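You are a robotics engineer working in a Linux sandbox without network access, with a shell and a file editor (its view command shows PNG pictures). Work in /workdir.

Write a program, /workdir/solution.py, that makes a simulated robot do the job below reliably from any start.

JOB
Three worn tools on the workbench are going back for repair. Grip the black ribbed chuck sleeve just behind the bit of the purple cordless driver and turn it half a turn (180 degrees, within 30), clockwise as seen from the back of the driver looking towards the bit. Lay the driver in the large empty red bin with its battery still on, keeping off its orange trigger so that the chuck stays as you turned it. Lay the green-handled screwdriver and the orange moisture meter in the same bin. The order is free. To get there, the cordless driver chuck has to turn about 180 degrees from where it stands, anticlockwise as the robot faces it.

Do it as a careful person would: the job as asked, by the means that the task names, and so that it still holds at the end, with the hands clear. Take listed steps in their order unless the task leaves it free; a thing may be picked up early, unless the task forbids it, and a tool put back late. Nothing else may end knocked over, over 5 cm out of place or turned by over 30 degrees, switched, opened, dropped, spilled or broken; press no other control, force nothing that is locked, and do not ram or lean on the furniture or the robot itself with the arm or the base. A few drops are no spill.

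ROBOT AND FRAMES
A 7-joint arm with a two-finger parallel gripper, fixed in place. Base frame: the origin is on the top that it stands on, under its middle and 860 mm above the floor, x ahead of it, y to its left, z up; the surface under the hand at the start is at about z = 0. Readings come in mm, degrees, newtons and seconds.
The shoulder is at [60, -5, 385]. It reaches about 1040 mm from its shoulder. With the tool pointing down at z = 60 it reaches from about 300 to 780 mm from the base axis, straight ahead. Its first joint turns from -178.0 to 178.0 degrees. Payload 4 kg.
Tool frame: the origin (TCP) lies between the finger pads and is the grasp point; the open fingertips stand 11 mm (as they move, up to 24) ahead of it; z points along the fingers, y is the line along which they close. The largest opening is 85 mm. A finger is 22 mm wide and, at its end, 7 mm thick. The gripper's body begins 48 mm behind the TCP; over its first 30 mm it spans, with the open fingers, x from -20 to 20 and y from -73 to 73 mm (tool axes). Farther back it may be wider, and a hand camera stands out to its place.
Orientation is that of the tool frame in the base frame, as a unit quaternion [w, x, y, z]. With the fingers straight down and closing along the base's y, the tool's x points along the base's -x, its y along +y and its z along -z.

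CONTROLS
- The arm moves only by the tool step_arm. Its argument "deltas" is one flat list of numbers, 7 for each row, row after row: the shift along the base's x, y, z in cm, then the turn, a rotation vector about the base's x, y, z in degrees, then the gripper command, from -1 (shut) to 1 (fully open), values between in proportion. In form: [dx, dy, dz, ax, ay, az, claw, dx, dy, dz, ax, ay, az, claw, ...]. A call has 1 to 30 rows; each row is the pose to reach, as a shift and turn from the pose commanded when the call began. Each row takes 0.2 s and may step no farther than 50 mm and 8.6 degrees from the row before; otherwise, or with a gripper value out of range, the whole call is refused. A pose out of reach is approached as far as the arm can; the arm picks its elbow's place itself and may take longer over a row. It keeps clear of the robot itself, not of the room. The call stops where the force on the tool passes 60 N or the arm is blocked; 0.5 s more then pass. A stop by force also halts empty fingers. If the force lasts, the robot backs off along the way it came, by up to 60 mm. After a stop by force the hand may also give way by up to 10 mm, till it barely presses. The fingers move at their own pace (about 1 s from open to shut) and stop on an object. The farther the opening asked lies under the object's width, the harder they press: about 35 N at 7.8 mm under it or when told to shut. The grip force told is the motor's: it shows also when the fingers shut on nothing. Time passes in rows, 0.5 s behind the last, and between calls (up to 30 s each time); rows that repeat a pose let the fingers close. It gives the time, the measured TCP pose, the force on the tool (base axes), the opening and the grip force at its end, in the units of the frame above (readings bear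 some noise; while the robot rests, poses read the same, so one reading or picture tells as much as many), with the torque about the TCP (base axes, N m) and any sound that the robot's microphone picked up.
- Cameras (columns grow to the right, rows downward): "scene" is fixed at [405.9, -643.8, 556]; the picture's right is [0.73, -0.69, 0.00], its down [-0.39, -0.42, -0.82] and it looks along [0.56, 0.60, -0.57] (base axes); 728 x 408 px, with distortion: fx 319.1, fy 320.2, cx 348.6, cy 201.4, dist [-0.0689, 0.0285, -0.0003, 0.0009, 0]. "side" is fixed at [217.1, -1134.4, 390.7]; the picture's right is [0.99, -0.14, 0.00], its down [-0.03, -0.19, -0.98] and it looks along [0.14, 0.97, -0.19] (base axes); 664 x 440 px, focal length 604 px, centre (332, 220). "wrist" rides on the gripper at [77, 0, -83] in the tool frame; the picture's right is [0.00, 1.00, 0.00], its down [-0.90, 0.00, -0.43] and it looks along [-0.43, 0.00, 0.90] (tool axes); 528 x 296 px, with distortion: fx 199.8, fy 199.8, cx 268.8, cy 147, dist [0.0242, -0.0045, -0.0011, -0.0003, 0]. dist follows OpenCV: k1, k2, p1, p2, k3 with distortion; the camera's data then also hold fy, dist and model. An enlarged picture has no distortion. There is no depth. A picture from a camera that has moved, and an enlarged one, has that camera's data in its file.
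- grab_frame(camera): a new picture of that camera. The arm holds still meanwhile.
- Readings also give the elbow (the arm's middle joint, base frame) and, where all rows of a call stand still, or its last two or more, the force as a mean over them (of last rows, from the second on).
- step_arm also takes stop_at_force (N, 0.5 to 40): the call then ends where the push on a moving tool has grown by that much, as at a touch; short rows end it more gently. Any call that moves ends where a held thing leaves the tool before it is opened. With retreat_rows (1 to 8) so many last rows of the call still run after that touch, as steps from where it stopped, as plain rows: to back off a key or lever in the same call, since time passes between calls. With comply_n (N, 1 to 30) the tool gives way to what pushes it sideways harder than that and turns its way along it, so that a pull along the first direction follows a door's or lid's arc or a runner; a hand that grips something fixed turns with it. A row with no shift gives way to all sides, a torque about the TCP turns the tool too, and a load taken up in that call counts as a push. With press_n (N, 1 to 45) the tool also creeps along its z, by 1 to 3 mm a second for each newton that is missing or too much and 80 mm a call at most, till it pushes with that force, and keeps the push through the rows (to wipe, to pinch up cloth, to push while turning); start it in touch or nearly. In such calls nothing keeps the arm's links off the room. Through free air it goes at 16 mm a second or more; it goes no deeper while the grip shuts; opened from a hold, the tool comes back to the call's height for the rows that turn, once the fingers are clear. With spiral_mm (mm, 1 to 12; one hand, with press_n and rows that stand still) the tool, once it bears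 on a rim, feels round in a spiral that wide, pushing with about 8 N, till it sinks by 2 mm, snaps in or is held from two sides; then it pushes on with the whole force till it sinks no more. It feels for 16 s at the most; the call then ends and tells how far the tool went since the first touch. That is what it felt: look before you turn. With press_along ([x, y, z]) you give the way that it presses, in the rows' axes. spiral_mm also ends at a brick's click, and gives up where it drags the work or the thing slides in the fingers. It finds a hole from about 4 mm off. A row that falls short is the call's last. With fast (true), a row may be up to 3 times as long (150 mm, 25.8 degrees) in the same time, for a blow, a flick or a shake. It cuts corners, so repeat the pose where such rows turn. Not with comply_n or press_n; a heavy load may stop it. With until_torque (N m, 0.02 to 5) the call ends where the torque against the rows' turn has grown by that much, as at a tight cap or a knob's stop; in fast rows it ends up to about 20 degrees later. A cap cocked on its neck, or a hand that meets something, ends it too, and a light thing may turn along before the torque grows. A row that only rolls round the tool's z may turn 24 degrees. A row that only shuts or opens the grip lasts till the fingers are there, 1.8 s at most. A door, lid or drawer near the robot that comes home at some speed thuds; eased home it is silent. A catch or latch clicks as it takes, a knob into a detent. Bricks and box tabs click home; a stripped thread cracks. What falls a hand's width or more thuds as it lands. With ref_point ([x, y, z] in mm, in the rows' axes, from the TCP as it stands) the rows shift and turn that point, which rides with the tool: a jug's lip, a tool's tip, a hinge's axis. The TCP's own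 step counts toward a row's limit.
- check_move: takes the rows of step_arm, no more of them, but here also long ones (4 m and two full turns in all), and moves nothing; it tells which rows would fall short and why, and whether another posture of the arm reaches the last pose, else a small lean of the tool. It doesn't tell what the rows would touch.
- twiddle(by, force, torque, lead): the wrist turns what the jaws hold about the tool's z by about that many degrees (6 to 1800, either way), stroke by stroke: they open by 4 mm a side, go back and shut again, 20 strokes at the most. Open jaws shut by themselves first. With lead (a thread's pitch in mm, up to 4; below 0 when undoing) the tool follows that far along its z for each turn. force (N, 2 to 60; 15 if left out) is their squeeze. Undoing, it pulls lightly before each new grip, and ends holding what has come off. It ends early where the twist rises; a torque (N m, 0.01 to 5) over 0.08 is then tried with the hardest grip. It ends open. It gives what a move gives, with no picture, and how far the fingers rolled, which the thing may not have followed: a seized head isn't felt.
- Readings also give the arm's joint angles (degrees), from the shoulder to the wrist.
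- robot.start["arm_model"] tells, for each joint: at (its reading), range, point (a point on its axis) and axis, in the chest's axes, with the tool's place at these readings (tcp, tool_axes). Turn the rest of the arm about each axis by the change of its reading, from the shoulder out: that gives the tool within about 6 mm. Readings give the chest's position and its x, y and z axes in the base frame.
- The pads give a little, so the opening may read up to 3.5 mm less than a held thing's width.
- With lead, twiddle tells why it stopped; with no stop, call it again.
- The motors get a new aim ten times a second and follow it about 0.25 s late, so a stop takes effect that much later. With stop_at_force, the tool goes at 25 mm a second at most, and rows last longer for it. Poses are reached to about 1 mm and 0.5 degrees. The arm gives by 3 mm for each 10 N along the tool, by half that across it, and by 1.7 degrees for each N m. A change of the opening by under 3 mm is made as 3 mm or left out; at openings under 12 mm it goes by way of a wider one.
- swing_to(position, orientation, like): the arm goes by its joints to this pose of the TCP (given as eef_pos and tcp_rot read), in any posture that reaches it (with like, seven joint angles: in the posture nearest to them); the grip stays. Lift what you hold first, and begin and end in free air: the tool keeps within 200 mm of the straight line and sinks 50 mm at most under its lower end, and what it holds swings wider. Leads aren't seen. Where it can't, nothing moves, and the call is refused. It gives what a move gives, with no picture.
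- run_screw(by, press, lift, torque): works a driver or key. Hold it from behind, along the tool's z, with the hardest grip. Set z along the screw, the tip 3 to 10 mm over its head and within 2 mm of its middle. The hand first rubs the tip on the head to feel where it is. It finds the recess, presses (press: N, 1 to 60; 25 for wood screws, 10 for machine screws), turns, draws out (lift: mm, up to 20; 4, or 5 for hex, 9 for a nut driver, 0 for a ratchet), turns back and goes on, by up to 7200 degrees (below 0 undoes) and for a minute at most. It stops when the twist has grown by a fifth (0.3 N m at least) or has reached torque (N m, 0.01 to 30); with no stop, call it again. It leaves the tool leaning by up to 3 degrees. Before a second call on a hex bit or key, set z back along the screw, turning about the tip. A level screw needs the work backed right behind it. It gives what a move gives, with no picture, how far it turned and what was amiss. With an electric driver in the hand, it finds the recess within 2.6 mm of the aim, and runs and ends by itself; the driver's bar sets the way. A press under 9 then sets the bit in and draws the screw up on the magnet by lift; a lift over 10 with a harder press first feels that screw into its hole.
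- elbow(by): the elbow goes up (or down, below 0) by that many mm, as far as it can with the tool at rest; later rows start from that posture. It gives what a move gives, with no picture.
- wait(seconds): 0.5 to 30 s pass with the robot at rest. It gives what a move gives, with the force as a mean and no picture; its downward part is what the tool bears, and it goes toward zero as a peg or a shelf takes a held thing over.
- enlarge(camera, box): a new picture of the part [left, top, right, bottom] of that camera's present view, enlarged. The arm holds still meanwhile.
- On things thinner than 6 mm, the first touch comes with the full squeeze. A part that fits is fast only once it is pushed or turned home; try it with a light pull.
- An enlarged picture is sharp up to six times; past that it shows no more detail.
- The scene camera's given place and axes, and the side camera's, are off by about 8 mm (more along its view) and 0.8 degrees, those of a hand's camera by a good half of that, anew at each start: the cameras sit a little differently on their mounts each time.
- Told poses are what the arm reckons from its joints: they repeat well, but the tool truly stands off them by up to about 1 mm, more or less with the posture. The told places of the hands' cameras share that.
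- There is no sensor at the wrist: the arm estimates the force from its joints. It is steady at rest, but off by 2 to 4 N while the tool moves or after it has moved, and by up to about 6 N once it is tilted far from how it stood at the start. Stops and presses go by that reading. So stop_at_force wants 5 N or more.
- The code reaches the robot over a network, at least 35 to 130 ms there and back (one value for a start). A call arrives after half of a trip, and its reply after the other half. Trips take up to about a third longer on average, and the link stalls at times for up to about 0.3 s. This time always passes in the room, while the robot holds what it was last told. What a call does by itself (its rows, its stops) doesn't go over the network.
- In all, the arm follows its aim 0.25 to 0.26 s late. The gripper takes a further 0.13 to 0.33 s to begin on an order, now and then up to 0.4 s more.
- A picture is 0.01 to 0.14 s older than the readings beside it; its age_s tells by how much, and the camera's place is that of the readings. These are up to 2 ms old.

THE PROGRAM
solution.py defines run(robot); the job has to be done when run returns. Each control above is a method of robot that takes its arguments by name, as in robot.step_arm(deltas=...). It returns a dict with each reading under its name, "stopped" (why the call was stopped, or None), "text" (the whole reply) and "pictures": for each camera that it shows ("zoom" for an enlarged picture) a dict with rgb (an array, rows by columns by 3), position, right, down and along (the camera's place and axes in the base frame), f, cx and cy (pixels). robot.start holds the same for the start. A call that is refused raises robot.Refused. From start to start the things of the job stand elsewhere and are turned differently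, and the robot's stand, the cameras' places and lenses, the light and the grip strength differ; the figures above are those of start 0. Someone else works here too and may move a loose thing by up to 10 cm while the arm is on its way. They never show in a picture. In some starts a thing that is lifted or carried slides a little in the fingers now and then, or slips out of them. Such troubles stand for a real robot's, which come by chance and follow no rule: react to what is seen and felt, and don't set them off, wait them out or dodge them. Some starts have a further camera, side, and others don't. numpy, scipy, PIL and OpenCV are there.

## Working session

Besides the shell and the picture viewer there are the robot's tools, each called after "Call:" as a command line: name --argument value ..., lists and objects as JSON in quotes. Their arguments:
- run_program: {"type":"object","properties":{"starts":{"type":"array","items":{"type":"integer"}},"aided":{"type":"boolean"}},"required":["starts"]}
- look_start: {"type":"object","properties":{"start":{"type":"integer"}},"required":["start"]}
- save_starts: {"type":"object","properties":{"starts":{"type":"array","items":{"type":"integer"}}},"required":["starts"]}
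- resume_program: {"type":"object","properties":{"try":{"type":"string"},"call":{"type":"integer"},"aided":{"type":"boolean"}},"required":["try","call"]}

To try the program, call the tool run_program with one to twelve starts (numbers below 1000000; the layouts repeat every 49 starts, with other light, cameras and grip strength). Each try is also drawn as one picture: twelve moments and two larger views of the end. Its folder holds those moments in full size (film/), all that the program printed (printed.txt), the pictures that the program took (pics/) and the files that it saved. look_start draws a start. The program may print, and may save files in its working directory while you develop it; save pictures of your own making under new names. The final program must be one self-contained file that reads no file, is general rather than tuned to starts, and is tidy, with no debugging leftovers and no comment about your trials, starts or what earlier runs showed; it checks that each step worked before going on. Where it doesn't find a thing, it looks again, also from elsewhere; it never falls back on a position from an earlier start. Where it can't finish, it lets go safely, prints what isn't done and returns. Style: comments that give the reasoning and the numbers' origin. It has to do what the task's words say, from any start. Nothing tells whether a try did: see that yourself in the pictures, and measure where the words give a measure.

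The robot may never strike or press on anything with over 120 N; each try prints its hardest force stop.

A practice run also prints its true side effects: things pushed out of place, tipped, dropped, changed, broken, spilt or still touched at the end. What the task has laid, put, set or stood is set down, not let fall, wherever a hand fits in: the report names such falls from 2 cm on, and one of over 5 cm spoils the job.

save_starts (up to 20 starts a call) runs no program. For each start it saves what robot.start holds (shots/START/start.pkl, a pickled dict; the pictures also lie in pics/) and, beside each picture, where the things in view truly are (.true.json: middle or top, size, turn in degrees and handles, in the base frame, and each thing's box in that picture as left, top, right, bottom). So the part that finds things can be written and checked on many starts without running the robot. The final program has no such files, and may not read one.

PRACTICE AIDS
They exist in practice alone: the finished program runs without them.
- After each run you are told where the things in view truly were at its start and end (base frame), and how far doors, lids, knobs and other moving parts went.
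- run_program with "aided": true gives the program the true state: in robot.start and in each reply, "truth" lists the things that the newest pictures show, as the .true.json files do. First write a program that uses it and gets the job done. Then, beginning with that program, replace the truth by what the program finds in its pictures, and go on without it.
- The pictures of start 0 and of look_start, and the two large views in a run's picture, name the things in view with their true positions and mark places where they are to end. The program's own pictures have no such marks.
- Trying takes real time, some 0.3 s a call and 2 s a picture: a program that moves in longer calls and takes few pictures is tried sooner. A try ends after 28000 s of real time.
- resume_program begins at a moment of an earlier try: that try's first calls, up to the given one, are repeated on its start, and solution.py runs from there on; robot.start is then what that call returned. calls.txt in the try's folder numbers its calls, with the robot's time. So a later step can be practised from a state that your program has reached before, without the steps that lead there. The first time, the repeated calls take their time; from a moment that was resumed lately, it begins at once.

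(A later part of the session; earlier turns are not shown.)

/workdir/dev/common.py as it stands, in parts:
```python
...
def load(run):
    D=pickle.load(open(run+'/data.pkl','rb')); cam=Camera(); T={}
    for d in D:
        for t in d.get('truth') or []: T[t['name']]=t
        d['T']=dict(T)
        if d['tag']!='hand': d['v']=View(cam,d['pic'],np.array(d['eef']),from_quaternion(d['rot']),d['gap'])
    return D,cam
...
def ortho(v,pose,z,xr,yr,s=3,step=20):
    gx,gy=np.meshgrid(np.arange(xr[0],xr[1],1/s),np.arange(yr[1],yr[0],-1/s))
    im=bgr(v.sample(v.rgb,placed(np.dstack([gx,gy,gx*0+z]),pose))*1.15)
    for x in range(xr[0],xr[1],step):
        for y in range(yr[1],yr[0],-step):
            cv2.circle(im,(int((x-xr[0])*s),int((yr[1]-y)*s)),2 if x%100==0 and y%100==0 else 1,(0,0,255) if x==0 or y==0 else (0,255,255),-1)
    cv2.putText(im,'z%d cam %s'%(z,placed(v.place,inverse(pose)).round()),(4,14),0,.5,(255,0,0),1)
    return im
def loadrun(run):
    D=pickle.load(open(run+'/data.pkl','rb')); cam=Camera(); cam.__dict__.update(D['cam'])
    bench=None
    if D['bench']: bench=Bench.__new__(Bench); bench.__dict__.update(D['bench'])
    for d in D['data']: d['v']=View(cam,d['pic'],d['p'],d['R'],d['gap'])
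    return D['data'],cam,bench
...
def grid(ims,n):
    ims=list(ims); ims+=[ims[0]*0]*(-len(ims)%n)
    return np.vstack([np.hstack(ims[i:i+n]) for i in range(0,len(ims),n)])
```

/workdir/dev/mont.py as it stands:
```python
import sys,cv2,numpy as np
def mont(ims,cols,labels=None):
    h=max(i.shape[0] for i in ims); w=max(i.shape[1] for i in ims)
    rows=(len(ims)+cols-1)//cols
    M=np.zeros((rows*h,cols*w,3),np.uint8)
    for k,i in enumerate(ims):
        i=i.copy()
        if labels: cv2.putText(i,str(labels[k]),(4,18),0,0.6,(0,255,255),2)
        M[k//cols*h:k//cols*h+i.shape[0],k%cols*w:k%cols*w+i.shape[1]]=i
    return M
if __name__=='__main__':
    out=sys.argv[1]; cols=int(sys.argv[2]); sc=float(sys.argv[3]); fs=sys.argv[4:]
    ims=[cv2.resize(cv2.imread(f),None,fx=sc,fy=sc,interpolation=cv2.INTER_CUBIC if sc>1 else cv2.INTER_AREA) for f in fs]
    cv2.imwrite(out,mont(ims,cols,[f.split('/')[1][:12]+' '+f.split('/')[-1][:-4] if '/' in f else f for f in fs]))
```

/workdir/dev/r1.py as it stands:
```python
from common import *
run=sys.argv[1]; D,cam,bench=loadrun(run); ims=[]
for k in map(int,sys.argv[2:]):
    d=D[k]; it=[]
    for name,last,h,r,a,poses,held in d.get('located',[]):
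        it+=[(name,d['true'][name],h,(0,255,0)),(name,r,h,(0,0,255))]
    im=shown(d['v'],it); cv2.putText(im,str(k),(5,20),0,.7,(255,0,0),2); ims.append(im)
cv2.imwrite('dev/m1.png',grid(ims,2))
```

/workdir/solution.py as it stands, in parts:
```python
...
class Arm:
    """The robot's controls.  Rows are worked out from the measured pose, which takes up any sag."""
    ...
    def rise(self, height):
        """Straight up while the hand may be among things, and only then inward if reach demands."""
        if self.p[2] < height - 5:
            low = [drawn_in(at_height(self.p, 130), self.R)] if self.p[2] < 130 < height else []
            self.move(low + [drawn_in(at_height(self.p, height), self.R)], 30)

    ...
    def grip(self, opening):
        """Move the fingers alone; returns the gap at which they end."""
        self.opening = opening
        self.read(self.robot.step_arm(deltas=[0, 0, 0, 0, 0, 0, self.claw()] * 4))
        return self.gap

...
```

View /workdir/runs/012_start0/film.png

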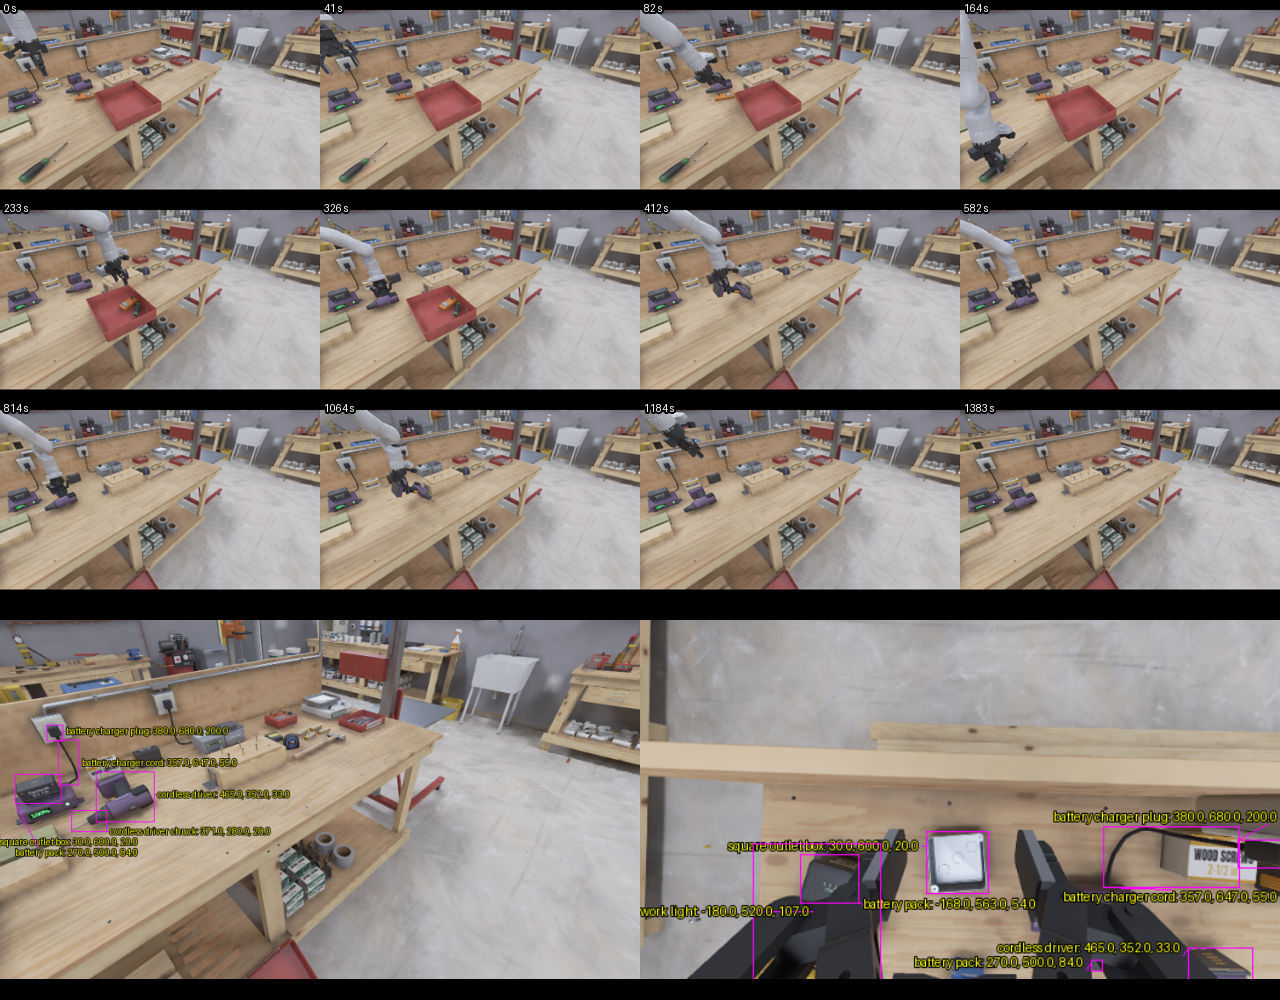

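```bash
cd /workdir && python3 dev/r1.py runs/012_start0 33 34 35 36 44 48; grep -n "see driver.*z[0-9]* tilt" runs/012_start0/log.txt | awk '{print $2,$6,$(NF-1),$NF}' | tr '\n' ';'; sed -n '126,146p' runs/012_start0/calls.txt | cut -c1-200; python3 - <<'EOF'
import pickle
D=pickle.load(open('/workdir/runs/012_start0/data.pkl','rb'))['data']
for k in (30,31,32,33,34,35,36,44):
    T=D[k]['T']; print(k, {n:{a:b for a,b in T[n].items() if a in('centre','top','yaw','tilt','pivot','axis','now')} for n in T if n in('cordless driver','cordless driver chuck','bad parts bin')})
print(D[34]['T']['cordless driver']); print([ (n,t.get('centre')) for n,t in D[34]['T'].items()])
EOF
```

```text
10 0 z34 tilt90;85 13 z34 tilt90;88 14 z34 tilt90;201 23 z34 tilt90;240 28 z34 tilt90;246 29 z34 tilt90;264 30 z33 tilt90;269 31 z33 tilt90;307 32 z33 tilt90;315 33 z33 tilt90;320 34 z33 tilt90;340 35 z102 tilt61;386 40 z33 tilt90;390 41 z33 tilt90;398 42 z33 tilt90;403 43 z33 tilt90;418 44 z106 tilt64;450 45 z33 tilt90;458 46 z33 tilt90;464 47 z33 tilt90;478 48 z104 tilt63;511 49 z33 tilt90;518 50 z33 tilt90;524 51 z33 tilt90;539 52 z105 tilt64;571 53 z33 tilt90;578 54 z33 tilt90;584 55 z33 tilt90;598 56 z101 tilt62;629 57 z33 tilt90;636 58 z33 tilt90;643 59 z33 tilt90;658 60 z100 tilt62;704 65 z33 tilt90;708 66 z33 tilt90;715 67 z33 tilt90;722 68 z33 tilt90;736 69 z101 tilt62;767 70 z33 tilt90;775 71 z33 tilt90;780 72 z33 tilt90;796 73 z110 tilt66;827 74 z33 tilt90;834 75 z33 tilt90;841 76 z33 tilt90;856 77 z103 tilt64;900 82 z33 tilt90;917 87 z33 tilt90;921 88 z33 tilt90;928 89 z33 tilt90;934 90 z33 tilt90;949 91 z101 tilt61;980 92 z33 tilt90;988 93 z33 tilt90;994 94 z33 tilt90;1008 95 z103 tilt63;1041 96 z33 tilt90;1048 97 z33 tilt90;1054 98 z33 tilt90;1069 99 z105 tilt63;1114 104 z33 tilt90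;1118 105 z33 tilt90;1126 106 z33 tilt90;1131 107 z33 tilt90;1146 108 z103 tilt62;1191 113 z33 tilt90;1195 114 z33 tilt90;1202 115 z33 tilt90;1208 116 z33 tilt90;1223 117 z105 tilt63;1254 118 z33 tilt90;1262 119 z33 tilt90;1268 120 z33 tilt90;1282 121 z101 tilt62;126 307.3 s grab_frame
127 312.9 s step_arm
128 314.7 s step_arm
129 314.7 s grab_frame
130 318.2 s step_arm
131 320.3 s step_arm
132 320.4 s grab_frame
133 325.6 s step_arm
134 327.2 s step_arm
135 334.8 s step_arm
136 340.5 s step_arm
137 340.6 s grab_frame
138 342.1 s step_arm
139 344.4 s step_arm
140 352.1 s step_arm
141 358.0 s step_arm
142 359.8 s step_arm
143 360.9 s step_arm
144 363.0 s step_arm
145 365.2 s step_arm
146 366.9 s step_arm
30 {'cordless driver chuck': {'centre': [472.0, 355.0, 28.0], 'axis': [-1.0, 0.01, -0.05], 'pivot': [485.0, 355.0, 29.0], 'now': -0.9}, 'bad parts bin': {'top': [703.0, -35.0, 4.0], 'yaw': 172.0}, 'cordless driver': {'centre': [570.0, 421.0, 33.0], 'yaw': 180.0, 'tilt': 90}}
31 {'cordless driver chuck': {'centre': [472.0, 355.0, 28.0], 'axis': [-1.0, 0.01, -0.05], 'pivot': [485.0, 355.0, 29.0], 'now': -0.9}, 'bad parts bin': {'top': [703.0, -35.0, 4.0], 'yaw': 172.0}, 'cordless driver': {'centre': [570.0, 421.0, 33.0], 'yaw': 180.0, 'tilt': 90}}
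32 {'cordless driver chuck': {'centre': [467.0, 353.0, 28.0], 'axis': [-1.0, 0.01, -0.05], 'pivot': [480.0, 353.0, 29.0], 'now': 156.2}, 'bad parts bin': {'top': [703.0, -35.0, 4.0], 'yaw': 172.0}, 'cordless driver': {'centre': [566.0, 419.0, 33.0], 'yaw': 179.0, 'tilt': 90}}
33 {'cordless driver chuck': {'centre': [467.0, 353.0, 28.0], 'axis': [-1.0, 0.01, -0.05], 'pivot': [480.0, 353.0, 29.0], 'now': 156.2}, 'bad parts bin': {'top': [703.0, -35.0, 4.0], 'yaw': 172.0}, 'cordless driver': {'centre': [566.0, 419.0, 33.0], 'yaw': 179.0, 'tilt': 90}}
34 {'cordless driver chuck': {'centre': [468.0, 351.0, 32.0], 'axis': [-1.0, -0.01, -0.02], 'pivot': [481.0, 352.0, 32.0], 'now': 156.2}, 'bad parts bin': {'top': [703.0, -35.0, 4.0], 'yaw': 172.0}, 'cordless driver': {'centre': [566.0, 419.0, 33.0], 'yaw': -180.0, 'tilt': 90}}
35 {'cordless driver chuck': {'centre': [757.0, 34.0, 64.0], 'axis': [0.98, -0.21, -0.05], 'pivot': [744.0, 37.0, 65.0], 'now': 160.8}, 'bad parts bin': {'top': [703.0, -35.0, 4.0], 'yaw': 172.0}, 'cordless driver': {'centre': [651.0, -3.0, 102.0], 'yaw': -12.0, 'tilt': 61}}
36 {'cordless driver chuck': {'centre': [385.0, 290.0, 28.0], 'axis': [-1.0, 0.04, -0.05], 'pivot': [398.0, 290.0, 29.0], 'now': 160.8}, 'bad parts bin': {'top': [703.0, -35.0, 4.0], 'yaw': 172.0}, 'cordless driver': {'centre': [485.0, 354.0, 33.0], 'yaw': 178.0, 'tilt': 90}}
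44 {'cordless driver chuck': {'centre': [755.0, 38.0, 73.0], 'axis': [0.98, -0.19, -0.04], 'pivot': [742.0, 41.0, 73.0], 'now': 160.6}, 'bad parts bin': {'top': [703.0, -35.0, 4.0], 'yaw': 172.0}, 'cordless driver': {'centre': [648.0, -2.0, 106.0], 'yaw': -11.0, 'tilt': 64}}
{'name': 'cordless driver', 'centre': [566.0, 419.0, 33.0], 'size': [150.0, 68.0, 194.0], 'yaw': -180.0, 'tilt': 90, 'foot_top_z': [-3.0, 69.0], 'handles': [[580.0, 437.0, 33.0]]}
[('cordless driver chuck', [468.0, 351.0, 32.0]), ('cross screwdriver', [741.0, -130.0, 19.0]), ('bad parts bin', None), ('cordless driver', [566.0, 419.0, 33.0]), ('moisture meter', [773.0, -14.0, 18.0]), ('moisture meter power switch', [813.0, -7.0, 48.0]), ('pine block', [190.0, 170.0, 19.0]), ('cordless driver direction switch', [571.0, 307.0, 40.0]), ('treated block', [190.0, 280.0, 19.0]), ('cordless driver trigger', [541.0, 401.0, 33.0]), ('battery pack', [270.0, 500.0, 84.0]), ('black screw', [820.0, 205.0, 102.0]), ('first nail', [830.0, 275.0, 102.0]), ('brass screw', [880.0, 205.0, 102.0]), ('zinc screw', [940.0, 205.0, 102.0]), ('parts bin', [703.0, -35.0, 35.0]), ('second nail', [910.0, 275.0, 102.0]), ('green deck screw', [1000.0, 205.0, 77.0]), ('third nail', [990.0, 275.0, 102.0]), ('label printer plug', [800.0, 680.0, 200.0]), ('label printer text dial', [875.0, 558.0, 82.0]), ('label printer print button', [925.0, 505.0, 77.0]), ('battery charger plug', [380.0, 680.0, 200.0]), ('battery charger cord', [357.0, 647.0, 55.0]), ('box of wood screws', [470.0, 630.0, 30.0]), ('duplex receptacle', [50.0, 190.0, 13.0]), ('switch box', [50.0, 360.0, 35.0]), ('wire nut', [-71.0, 220.0, 17.0]), ('label printer', [951.0, 533.0, 35.0]), ('label printer cord', [827.0, 658.0, 57.0])]
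```

View /workdir/dev/m1.png

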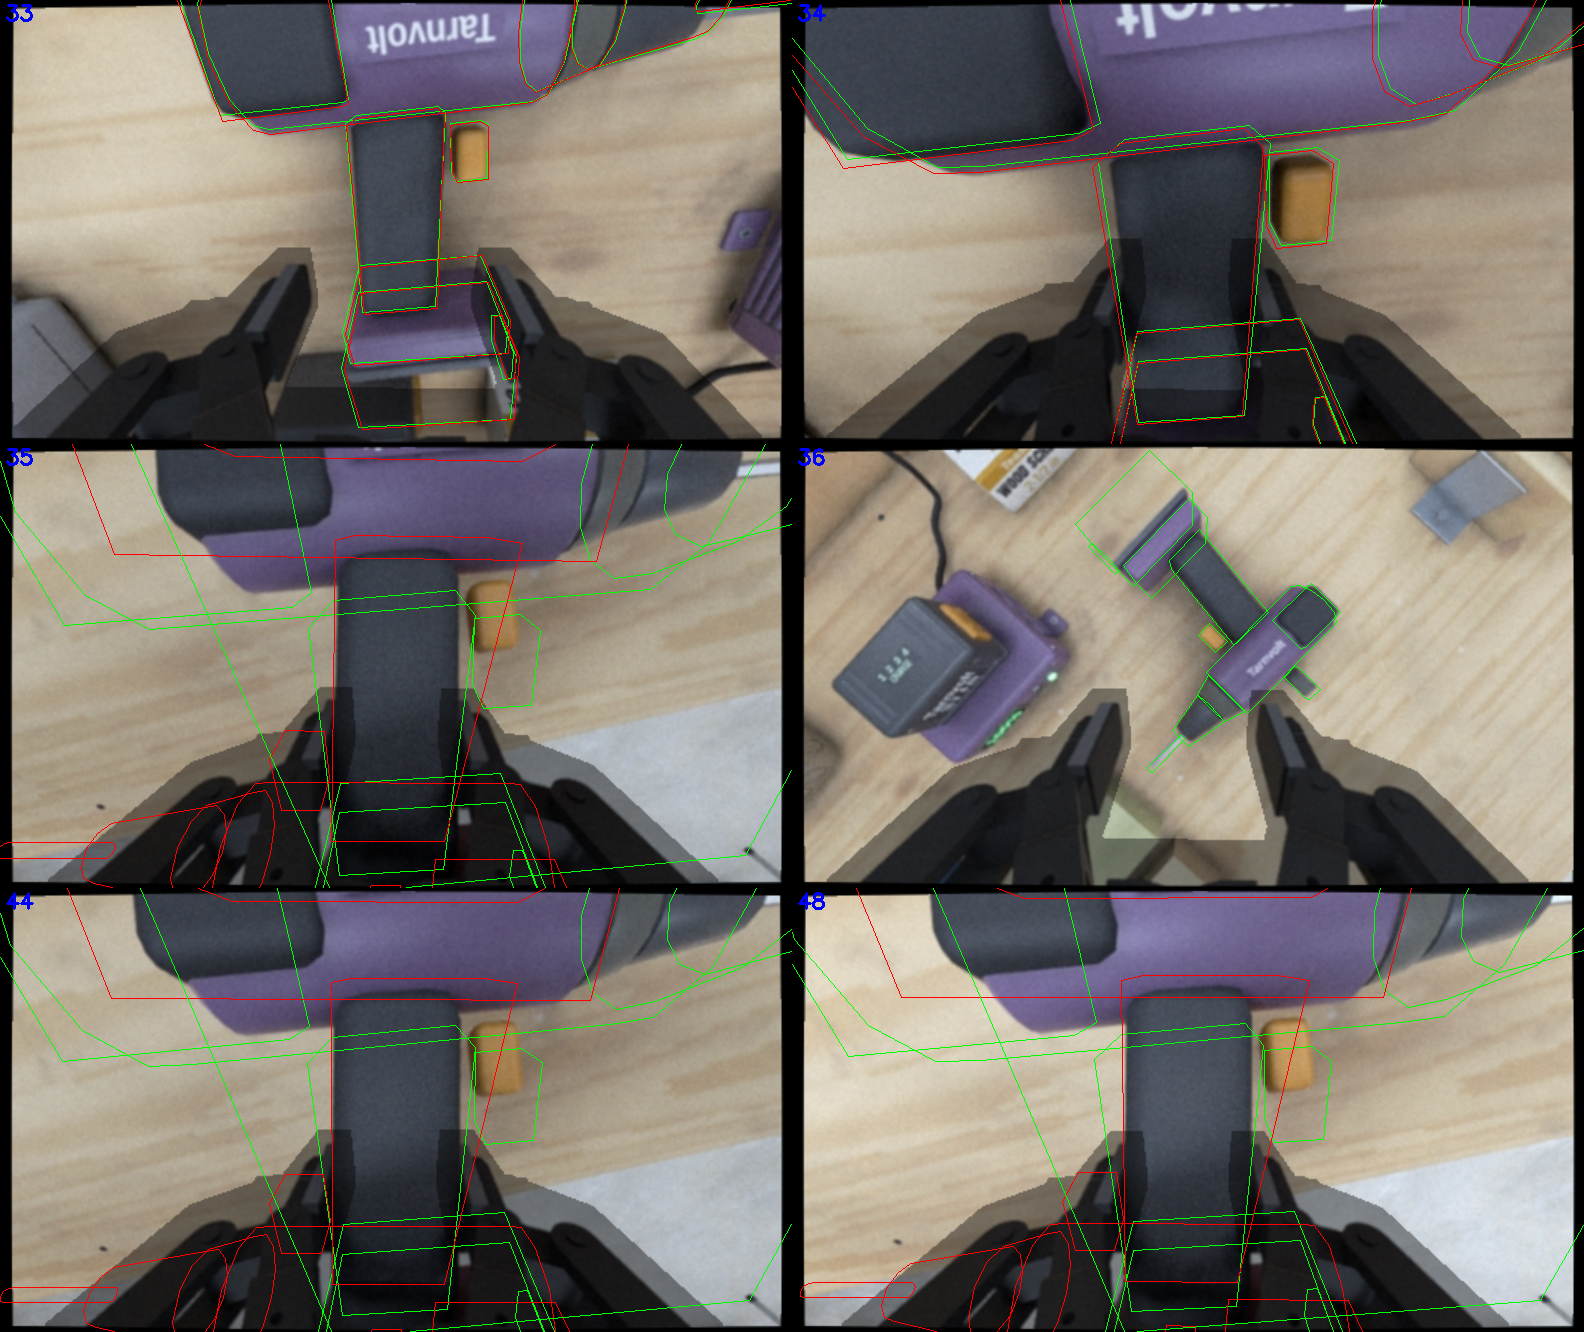

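```bash
cd /workdir && python3 dev/r1.py runs/012_start0 28 29 30 31 32 37; grep -l "pack" runs/*/printed.txt 2>/dev/null; ls runs/010_start0 runs/010_start16 runs/007_start36 runs/006_start2 runs/005_start2 runs/004_start0
```

```text
runs/004_start0:
calls.txt
film
film.png
pics
printed.txt
solution.py

runs/005_start2:
calls.txt
film
film.png
pics
printed.txt
solution.py

runs/006_start2:
calls.txt
film
film.png
pics
printed.txt
solution.py

runs/007_start36:
calls.txt
film
film.png
pics
printed.txt
solution.py

runs/010_start0:
calls.txt
film
film.png
log.txt
pics
printed.txt
solution.py

runs/010_start16:
calls.txt
film
film.png
log.txt
pics
printed.txt
solution.py
```

View /workdir/dev/m1.png

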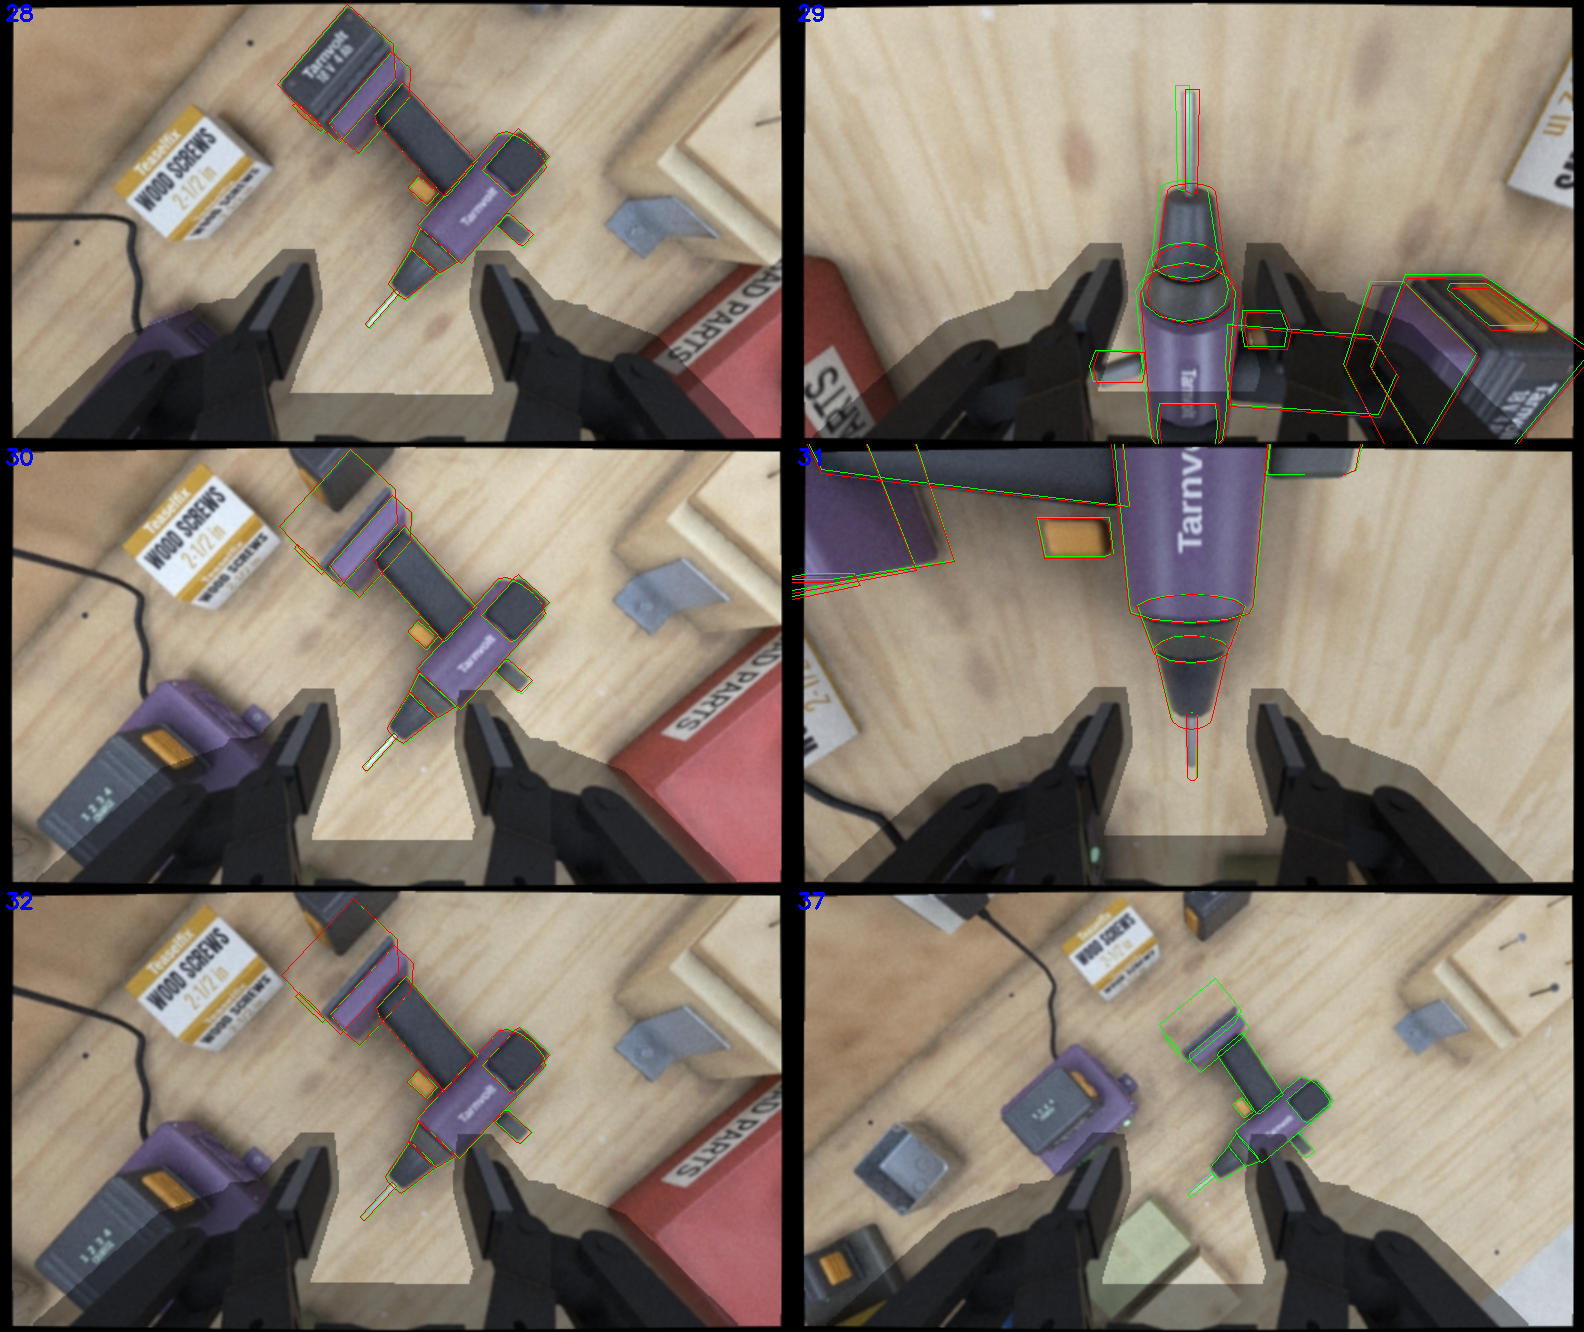

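```bash
cd /workdir && cat > dev/r5.py <<'EOF'
from common import *
D,cam,bench=loadrun('runs/012_start0')
ims=[]
for k,z in ((28,67),(30,67),(37,67),(40,67)):
    ims.append(ortho(D[k]['v'],np.array([0,0,0.]),z,(400,760),(360,720),s=2))
cv2.imwrite('dev/m1.png',grid(ims,2))
EOF
python3 dev/r5.py; for r in 004_start0 005_start2 006_start2 007_start36; do echo == $r; head -c 2500 runs/$r/printed.txt; done; sed -n '96,104p' runs/012_start0/calls.txt
```

```text
== 004_start0
/workdir/runs/004_start0 ['.link', 'solution.py', 'printed.txt', 'pics'] True 3.13.15 (main, Aug  5 2026, 12:25:43) [GCC 15.3.0] ['Refused', 'start']
taken dict_keys(['stopped', 'text', 'taken', 'truth', 'pictures'])
 t 2.9 p [571.1, 358.8, 271.0] err [ -78.3 -108.2   15. ] F [-0.1, 1.8, -1.1] M [-0.2, 0.12, 0.02] gap 85.2 0.1 q [31.7, 72.8, -32.2, 8.8, 27.2, 115.4, 161.1]
time: 2.9
eef_pos: [571.1, 358.8, 271.0]
tcp_rot: [-0.136, -0.161, 0.977, -0.035]
wrist_force: [-0.1, 1.8, -1.1]
moment: [-0.2, 0.12, 0.02]
finger_gap: 85.2
grasp_force: 0.1
joint angles: [31.7, 72.8, -32.2, 8.8, 27.2, 115.4, 161.1]
elbow: [405.1, 205.0, 512.0]
out of reach, approached as far as the arm can: row 7 (row 7: joint 6 at its end (1 is at the shoulder); short by 23.0 mm and 2.0 degrees)
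joints allow a turn about the tool's z of: [330.0, -10.0]
chest position: [-0.1, -0.1, 384.6]
chest axes: [[1.0, 0.0, 0.0], [0.0, 1.0, 0.0], [0.0, 0.0, 1.0]] []
1.98 times; it has an f, cx and cy of its own {'position': array([522.4, 345.8, 371.7]), 'right': array([-0.3255,  0.9452, -0.0245]), 'down': array([0.9317, 0.3251, 0.1621]), 'along': array([ 0.1612,  0.03  , -0.9864]), 'f': 395.9, 'cx': 261.5, 'cy': 151.7, 'age_s': 0.032, 'rgb': (296, 528, 3)}
 t 5.2 p [515.7, 291.7, 141.1] err [ -78.2 -108.3   15.1] F [-0.2, 1.2, 0.4] M [-0.21, 0.26, 0.07] gap 85.2 0.0 q [13.0, 61.6, -32.4, 66.3, 18.8, 71.5, 127.2]
time: 5.2
eef_pos: [515.7, 291.7, 141.1]
tcp_rot: [-0.144, 0.097, 0.985, 0.0]
wrist_force: [-0.2, 1.2, 0.4]
moment: [-0.21, 0.26, 0.07]
finger_gap: 85.2
grasp_force: 0.0
joint angles: [13.0, 61.6, -32.4, 66.3, 18.8, 71.5, 127.2]
elbow: [419.8, 77.0, 587.9]
joints allow a turn about the tool's z of: [350.0, -70.0]
chest position: [-0.1, -0.1, 384.6]
chest axes: [[1.0, 0.0, 0.0], [0.0, 1.0, 0.0], [0.0, 0.0, 1.0]] []
1.98 times; it has an f, cx and cy of its own {'position': array([467.2, 305.1, 242.5]), 'right': array([ 0.1903,  0.9813, -0.0289]), 'down': array([ 0.9707, -0.1837,  0.1547]), 'along': array([ 0.1465, -0.0575, -0.9875]), 'f': 395.9, 'cx': 261.5, 'cy': 151.7, 'age_s': 0.038, 'rgb': (296, 528, 3)}
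 t 7.9 p [439.9, 292.0, 137.8] err [ -79.  -108.    14.8] F [-0.8, 1.1, -1.3] M [-0.15, -0.18, -0.26] gap 85.2 0.1 q [75.1, 43.8, 34.6, 123.1, 54.9, -2.0, 61.7]
time: 7.9
eef_pos: [439.9, 292.0, 137.8]
tcp_rot: [0.246, 0.088, 0.965, 0.036]
wrist_force: [-0.8, 1.1, -1.3]
moment: [-0.15, -0.18, -0.26]
finger_gap: 85.2
grasp_force: 0.1
joint angles: [75.1, 43.8, 34.6, 123.1, 54.9, -2.0, 61.== 005_start2
like [ 50.98  38.72  -0.    88.11  23.1   42.63 -66.65]
swing t 4.5 p [490.2, 400.0, 233.8] err [ 0.2  0.  -0.2] [-0.  -0.   0.2] F [3.2, 0.7, -0.2] M [-0.04, 0.43, -0.1] gap 85.2 0.1 q [51.3, 38.7, 0.8, 88.1, 22.3, 42.4, -65.6] {}
hover t 6.1 p [550.6, 400.0, 123.9] err [ 0.6  0.  -0.1] [-0.   0.1  0.1] F [1.1, 2.1, 0.6] M [-0.3, 0.1, -0.09] gap 85.2 0.1 q [47.4, 52.7, 2.6, 82.9, 23.1, 32.4, -64.2] {}
at 0 t 8.8 p [547.2, 400.1, 41.3] err [-0.1  0.1 -0.2] [-0.   0.1  0.2] F [0.9, 0.4, -0.6] M [-0.11, 0.13, -0.19] gap 85.2 0.0 q [49.6, 61.2, 6.0, 83.1, 23.4, 23.9, -67.7] {}
  shut t 11.0 p [547.0, 399.8, 41.5] err [-0.3 -0.2 -0. ] [-0.1  0.1  0.1] F [0.5, -1.2, -0.4] M [0.58, 0.13, 0.09] gap 52.0 29.2 q [49.6, 61.2, 6.0, 83.0, 23.4, 24.1, -67.7] {'mean force': [0.85, 0.18, -0.22]}
{'name': 'cordless driver chuck', 'centre': [537.0, 400.0, 34.0], 'moves': 'turns', 'axis': [-1.0, 0.0, 0.0], 'pivot': [550.0, 400.0, 34.0], 'now': -0.0, 'shut_open': [0.0, 360.0]} {'name': 'cordless driver', 'centre': [635.0, 467.0, 34.0], 'size': [150.0, 68.0, 194.0], 'yaw': 180.0, 'tilt': 90, 'foot_top_z': [0.0, 68.0], 'handles': [[649.0, 485.0, 34.0]]}
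at 5 t 13.9 p [541.9, 399.9, 41.4] err [-0.4 -0.1 -0.1] [-0.1  0.1  0.1] F [1.7, 0.3, 0.1] M [-0.11, 0.08, -0.04] gap 70.8 0.0 q [50.2, 61.0, 6.3, 83.8, 23.3, 23.6, -68.2] {}
  shut t 15.9 p [541.6, 399.7, 41.3] err [-0.7 -0.3 -0.2] [-0.2  0.2  0.1] F [-0.7, 0.2, 0.3] M [-0.24, 0.14, -0.07] gap 38.0 28.4 q [50.3, 61.0, 6.3, 83.7, 23.3, 23.9, -68.2] {'mean force': [0.26, 0.26, 0.35]}
{'name': 'cordless driver chuck', 'centre': [537.0, 400.0, 34.0], 'moves': 'turns', 'axis': [-1.0, 0.0, 0.0], 'pivot': [550.0, 400.0, 34.0], 'now': 0.7, 'shut_open': [0.0, 360.0]} {'name': 'cordless driver', 'centre': [635.0, 467.0, 34.0], 'size': [150.0, 68.0, 194.0], 'yaw': 180.0, 'tilt': 90, 'foot_top_z': [0.0, 68.0], 'handles': [[649.0, 485.0, 34.0]]}
at 10 t 19.1 p [537.0, 400.1, 41.7] err [-0.3  0.1  0.2] [ 0. -0.  0.] F [2.4, -0.1, -0.1] M [0.0, 0.27, -0.16] gap 70.4 0.1 q [51.1, 60.7, 7.0, 84.8, 23.3, 22.8, -69.0] {}
  shut t 21.1 p [536.9, 399.8, 41.4] err [-0.4 -0.2 -0.1] [-0.1 -0.  -0. ] F [2.2, -0.2, 0.2] M [-0.1, 0.43, -0.02] gap 38.0 28.6 q [51.1, 60.7, 7.0, 84.9, 23.3, 22.8, -69.0] {'mean force': [2.29, -0.11, -0.03]}
{'name': 'cordless driver chuck', 'centre': [537.0, 400.0, 34.0], 'moves': 'turns', 'axis': [-1.0, 0.0, 0.0], 'pivot': [550.0, 400.0, 34.0], 'now': -0.1, 'shut_open': [0.0, 360.0]} {'name': 'cordless driver', 'centre': [== 006_start2
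start t 73.5 p [648.9, 483.6, 38.8] err [0. 0. 0.] [0. 0. 0.] F [3.5, 0.3, 0.6] M [0.11, 0.35, 0.24] gap 45.2 28.0 q [22.9, 82.1, -39.3, 39.8, 29.2, 51.3, 38.7] {'mean force': [3.05, 0.04, 0.58], 'arm_model': {'at': [39.25, 44.63, 79.93, 84.66, -43.86, 86.8, -140.23], 'range': [[-175.0, 175.0], [-126.0, 126.0], [-175.0, 175.0], [2.0, 145.0], [-175.0, 175.0], [-117.0, 117.0], [-175.0, 175.0]], 'point': [[60.0, 0.0, -128.3], [63.4, -4.2, 0.0], [181.9, 84.4, 149.8], [299.1, 181.6, 295.1], [461.7, 52.0, 279.0], [543.0, -15.6, 273.1], [543.1, -15.4, 105.6]], 'axis': [[0.0, 0.0, 1.0], [-0.6326, 0.7744, 0.0], [-0.544, -0.4444, -0.7117], [0.4321, 0.5787, -0.6917], [-0.7667, 0.6395, 0.0561], [0.6405, 0.7679, 0.0003], [0.0, -0.0004, 1.0]], 'slides': [False, False, False, False, False, False, False], 'tcp': [543.1, -15.4, -36.4], 'tool_axes': [[-1.0, 0.0011, 0.0], [0.0011, 1.0, 0.0004], [0.0, 0.0004, -1.0]]}}
time: 73.5
eef_pos: [648.9, 483.6, 38.8]
tcp_rot: [-0.114, 0.751, 0.637, 0.13]
wrist_force: [3.5, 0.3, 0.6]
mean force: [3.05, 0.04, 0.58]
moment: [0.11, 0.35, 0.24]
finger_gap: 45.2
grasp_force: 28.0
joint angles: [22.9, 82.1, -39.3, 39.8, 29.2, 51.3, 38.7]
elbow: [445.9, 156.1, 447.0]
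joints allow a turn about the tool's z of: [240.0, -150.0]
chest position: [-0.1, 0.0, 384.8]
chest axes: [[1.0, 0.0, 0.0], [0.0, 1.0, 0.0], [0.0, 0.0, 1.0]]
up0 t 74.8 p [647.6, 483.0, 39.1] err [-1.3 -0.6 -3.7] [-0.2 -0.1 -0.2] F [1.4, -0.8, -8.3] M [-0.11, 0.32, 0.0] gap 44.8 26.1 q [22.9, 81.6, -38.9, 40.8, 29.3, 50.6, 38.0] {'mean force': [2.31, -0.47, -5.96]}
up1 t 76.2 p [647.2, 483.0, 39.3] err [-1.7 -0.6 -7.5] [-0.3 -0.2 -0.5] F [2.9, 0.5, -9.0] M [-0.25, 0.14, -0.14] gap 44.4 25.4 q [23.0, 81.5, -38.7, 41.0, 29.4, 50.4, 37.4] {'mean force': [2.86, 0.55, -8.94]}
up2 t 77.5 p [645.7, 482.8, 39.4] err [ -3.2  -0.8 -11.4] [-0.5 -0.  -0.4] F [2.0, 0.7, -9.1] M [-0.39, -0.05, -0.02] gap 44.4 25.2 q [23.1, 81.3, -38.6, 41.2, 29.4, 50.5, 37.2] {'mean force': [2.14, 0.7, -9.01]}
up3 t 78.9 p [643.9, 482.0, 39.7] err [ -5.   -1.6 -15.1] [-0.6  0.2 -0.6] F [-0.3, 0.4, -9.9] M [-0.46, -0.18, -0.14] gap 44.0 24.2 q [23.0, 81.2, -38.6, 41.4, 29.3, 50.8, 37.1] {'mean force': [0.28, 0.16, -9.91]}
up4 t 80.3 p [642.3, 481.3, 39.8] err [ -6.6  -2.3 -19. ] [-0.6  0.3 -0.5] F [1.2, 1.8, -10.7] M [-0.42, -0.22, -0.31] gap 44.0 24.1 q [22.9, 81.1, -38.6, 41.9, 29.3, 50.7, 36.9] {'mean force': [1.29, 1.7, -10.8]}
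up5 t 81.6 p [640.7, 481.1, 39.9] err [ -8.2  -2.5 -22.9] [-0.9  0.5 -0.6] F [0.== 007_start36
like [ 33.31  66.72   0.    37.35 -17.13  63.98  56.63]
swing t 5.2 p [648.6, 484.9, 183.8] err [-0.4 -0.1 -0.2] [-0.2  0.  -0.1] F [0.9, -1.4, 2.3] M [0.23, 0.13, 0.1] gap 85.3 0.1 q [32.9, 66.9, -1.4, 37.0, -15.5, 64.2, 56.0] {}
{'name': 'cordless driver', 'centre': [635.0, 467.0, 34.0], 'size': [150.0, 68.0, 194.0], 'yaw': 180.0, 'tilt': 90, 'foot_top_z': [0.0, 68.0], 'handles': [[649.0, 485.0, 34.0]]}
at handle t 8.5 p [648.9, 485.0, 36.9] err [-0.1  0.  -0.1] [-0.2  0.  -0.1] F [-0.3, -0.8, 0.9] M [-0.04, -0.22, 0.02] gap 85.3 0.1 q [32.4, 78.4, -3.2, 38.6, -15.6, 51.5, 59.8] {'mean force': [-0.28, -0.67, 0.8]}
shut t 10.8 p [649.8, 484.6, 37.0] err [ 0.8 -0.4  0. ] [-0.3 -0.  -0.2] F [0.8, -0.7, 0.9] M [-0.07, -0.09, 0.09] gap 44.0 28.7 q [32.3, 78.3, -3.2, 38.7, -15.6, 51.3, 59.7] {'mean force': [0.27, -0.37, 0.72]}
drag1 t 14.5 p [646.6, 398.6, 36.3] err [-2.4  3.6 -0.7] [ 0.2  0.2 -0. ] F [0.2, 5.4, -0.7] M [-0.11, 0.35, -0.17] gap 44.0 28.7 q [24.5, 71.5, -5.6, 56.5, -17.6, 42.8, 70.1] {'mean force': [-0.42, 5.06, -0.64]}
drag2 t 20.0 p [480.0, 393.7, 36.3] err [ 1.  -1.3 -0.7] [-0.1  0.1 -0.3] F [4.0, -0.3, -0.8] M [-0.01, 0.14, -0.25] gap 44.0 28.9 q [27.5, 59.2, -12.2, 94.4, -19.5, 15.1, 69.3] {'mean force': [4.39, 0.23, -1.09]}
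{'name': 'cordless driver', 'centre': [465.0, 376.0, 34.0], 'size': [150.0, 68.0, 194.0], 'yaw': 180.0, 'tilt': 90, 'foot_top_z': [0.0, 68.0], 'handles': [[479.0, 394.0, 34.0]]}
up0 t 23.0 p [478.4, 395.1, 46.4] err [-0.6  0.1 -0.6] [-0.3  0.  -0. ] F [0.4, -0.9, -16.7] M [0.03, -0.22, -0.1] gap 44.0 28.3 q [28.3, 57.8, -11.5, 94.6, -19.2, 16.3, 68.5] {'mean force': [0.04, -0.17, -16.35]}
up1 t 25.0 p [478.9, 395.5, 57.4] err [-0.1  0.5  0.4] [-0.   0.2  0. ] F [2.0, 1.1, -15.0] M [-0.24, -0.02, -0.07] gap 44.0 28.8 q [27.9, 56.6, -11.8, 94.8, -19.2, 17.3, 68.4] {'mean force': [1.88, 0.84, -15.15]}
up2 t 26.9 p [478.8, 395.2, 66.9] err [-0.2  0.2 -0.1] [-0.   0.2  0. ] F [0.4, -0.8, -17.4] M [0.13, -0.27, -0.31] gap 44.0 28.7 q [28.0, 55.4, -11.6, 94.9, -19.0, 18.4, 67.9] {'mean force': [0.43, -0.88, -17.26]}
{'name': 'cordless driver', 'centre': [464.0, 378.0, 64.0], 'size': [150.0, 68.0, 194.0], 'yaw': -180.0, 'tilt': 90, 'foot_top_z': [30.0, 99.0], 'handles': [[478.0, 395.0, 65.0]]}
wait t 30.6 p [478.8, 395.2, 67.0] err [-0.2  0.2  0. ] [-0.   0.2  0. ] F [0.4, -1.0, -17.5] M [0.16, -0.26, -0.32] gap 44.0 28.3 q [28.0, 55.4, -11.6, 94.9, -19.0, 18.4, 67.9] {'mean force': [0.42, -0.87, -17.44]}
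{'name': 'cordless dr96 240.5 s grab_frame
97 244.8 s step_arm
98 246.5 s step_arm
99 246.6 s grab_frame
100 250.1 s step_arm
101 252.1 s step_arm
102 256.1 s step_arm
103 258.1 s step_arm
104 260.1 s step_arm
```

View /workdir/dev/m1.png

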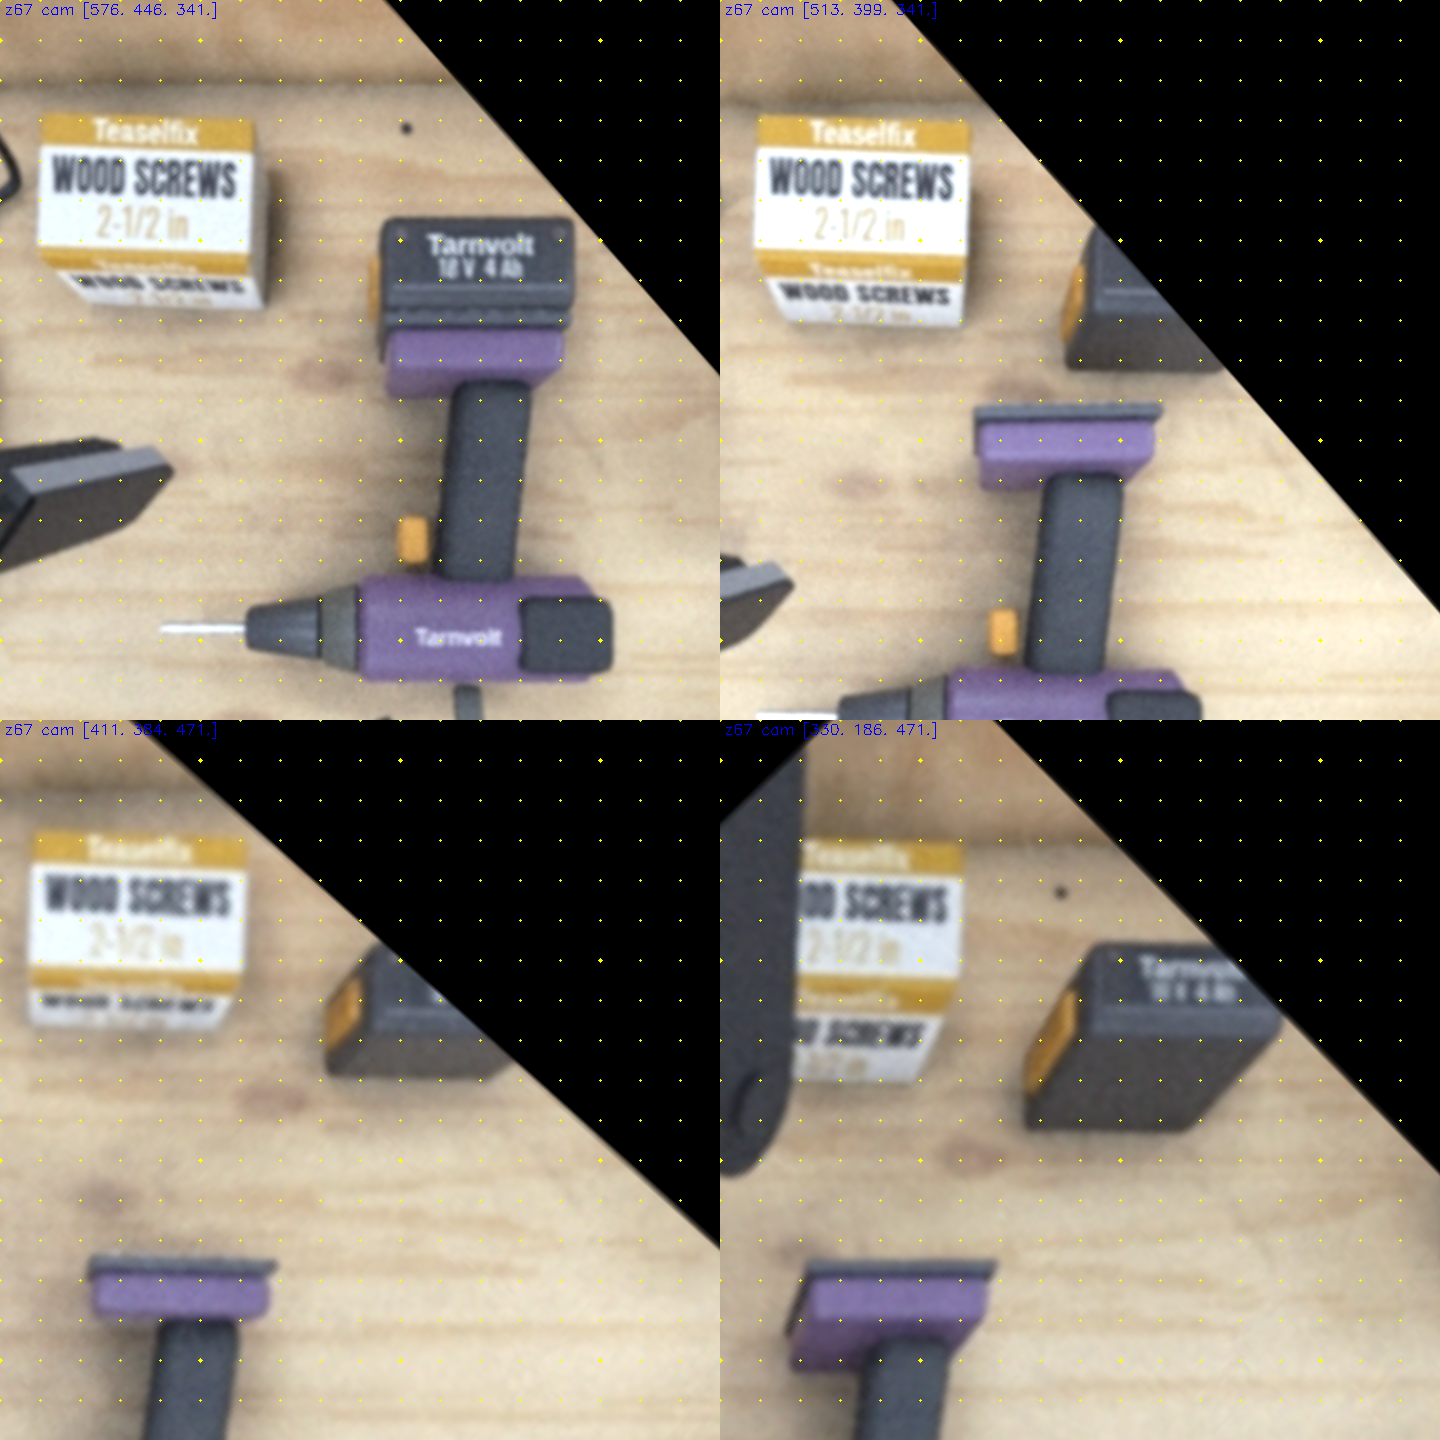

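```bash
cd /workdir && cat > dev/xmk.sh <<'EOF'
#!/bin/bash
cd /workdir; cat src/[a-z]_*.py $1 > solution.py; python3 -m py_compile solution.py && rm -rf __pycache__
EOF
chmod +x dev/xmk.sh; cat > dev/x1.py <<'EOF'

def run(robot):
    np.set_printoptions(precision=1, suppress=True, linewidth=220)
    def show(tag, r):
        T = {t['name']: t for t in r.get('truth') or []}
        c = T.get('cordless driver chuck', {})
        print(tag, r['eef_pos'], 'F', r['wrist_force'], 'M', r['moment'], r['finger_gap'], r['grasp_force'], c.get('centre'), c.get('axis'), c.get('now'), [l for l in r['text'].split('\n') if 'sound' in l or 'heard' in l])
    show('start', robot.start)
    print(robot.start['text'])
    arm = Arm(robot)
    arm.grip(57); arm.rise(200)
EOF
dev/xmk.sh dev/x1.py
```

```text
(no output)
```

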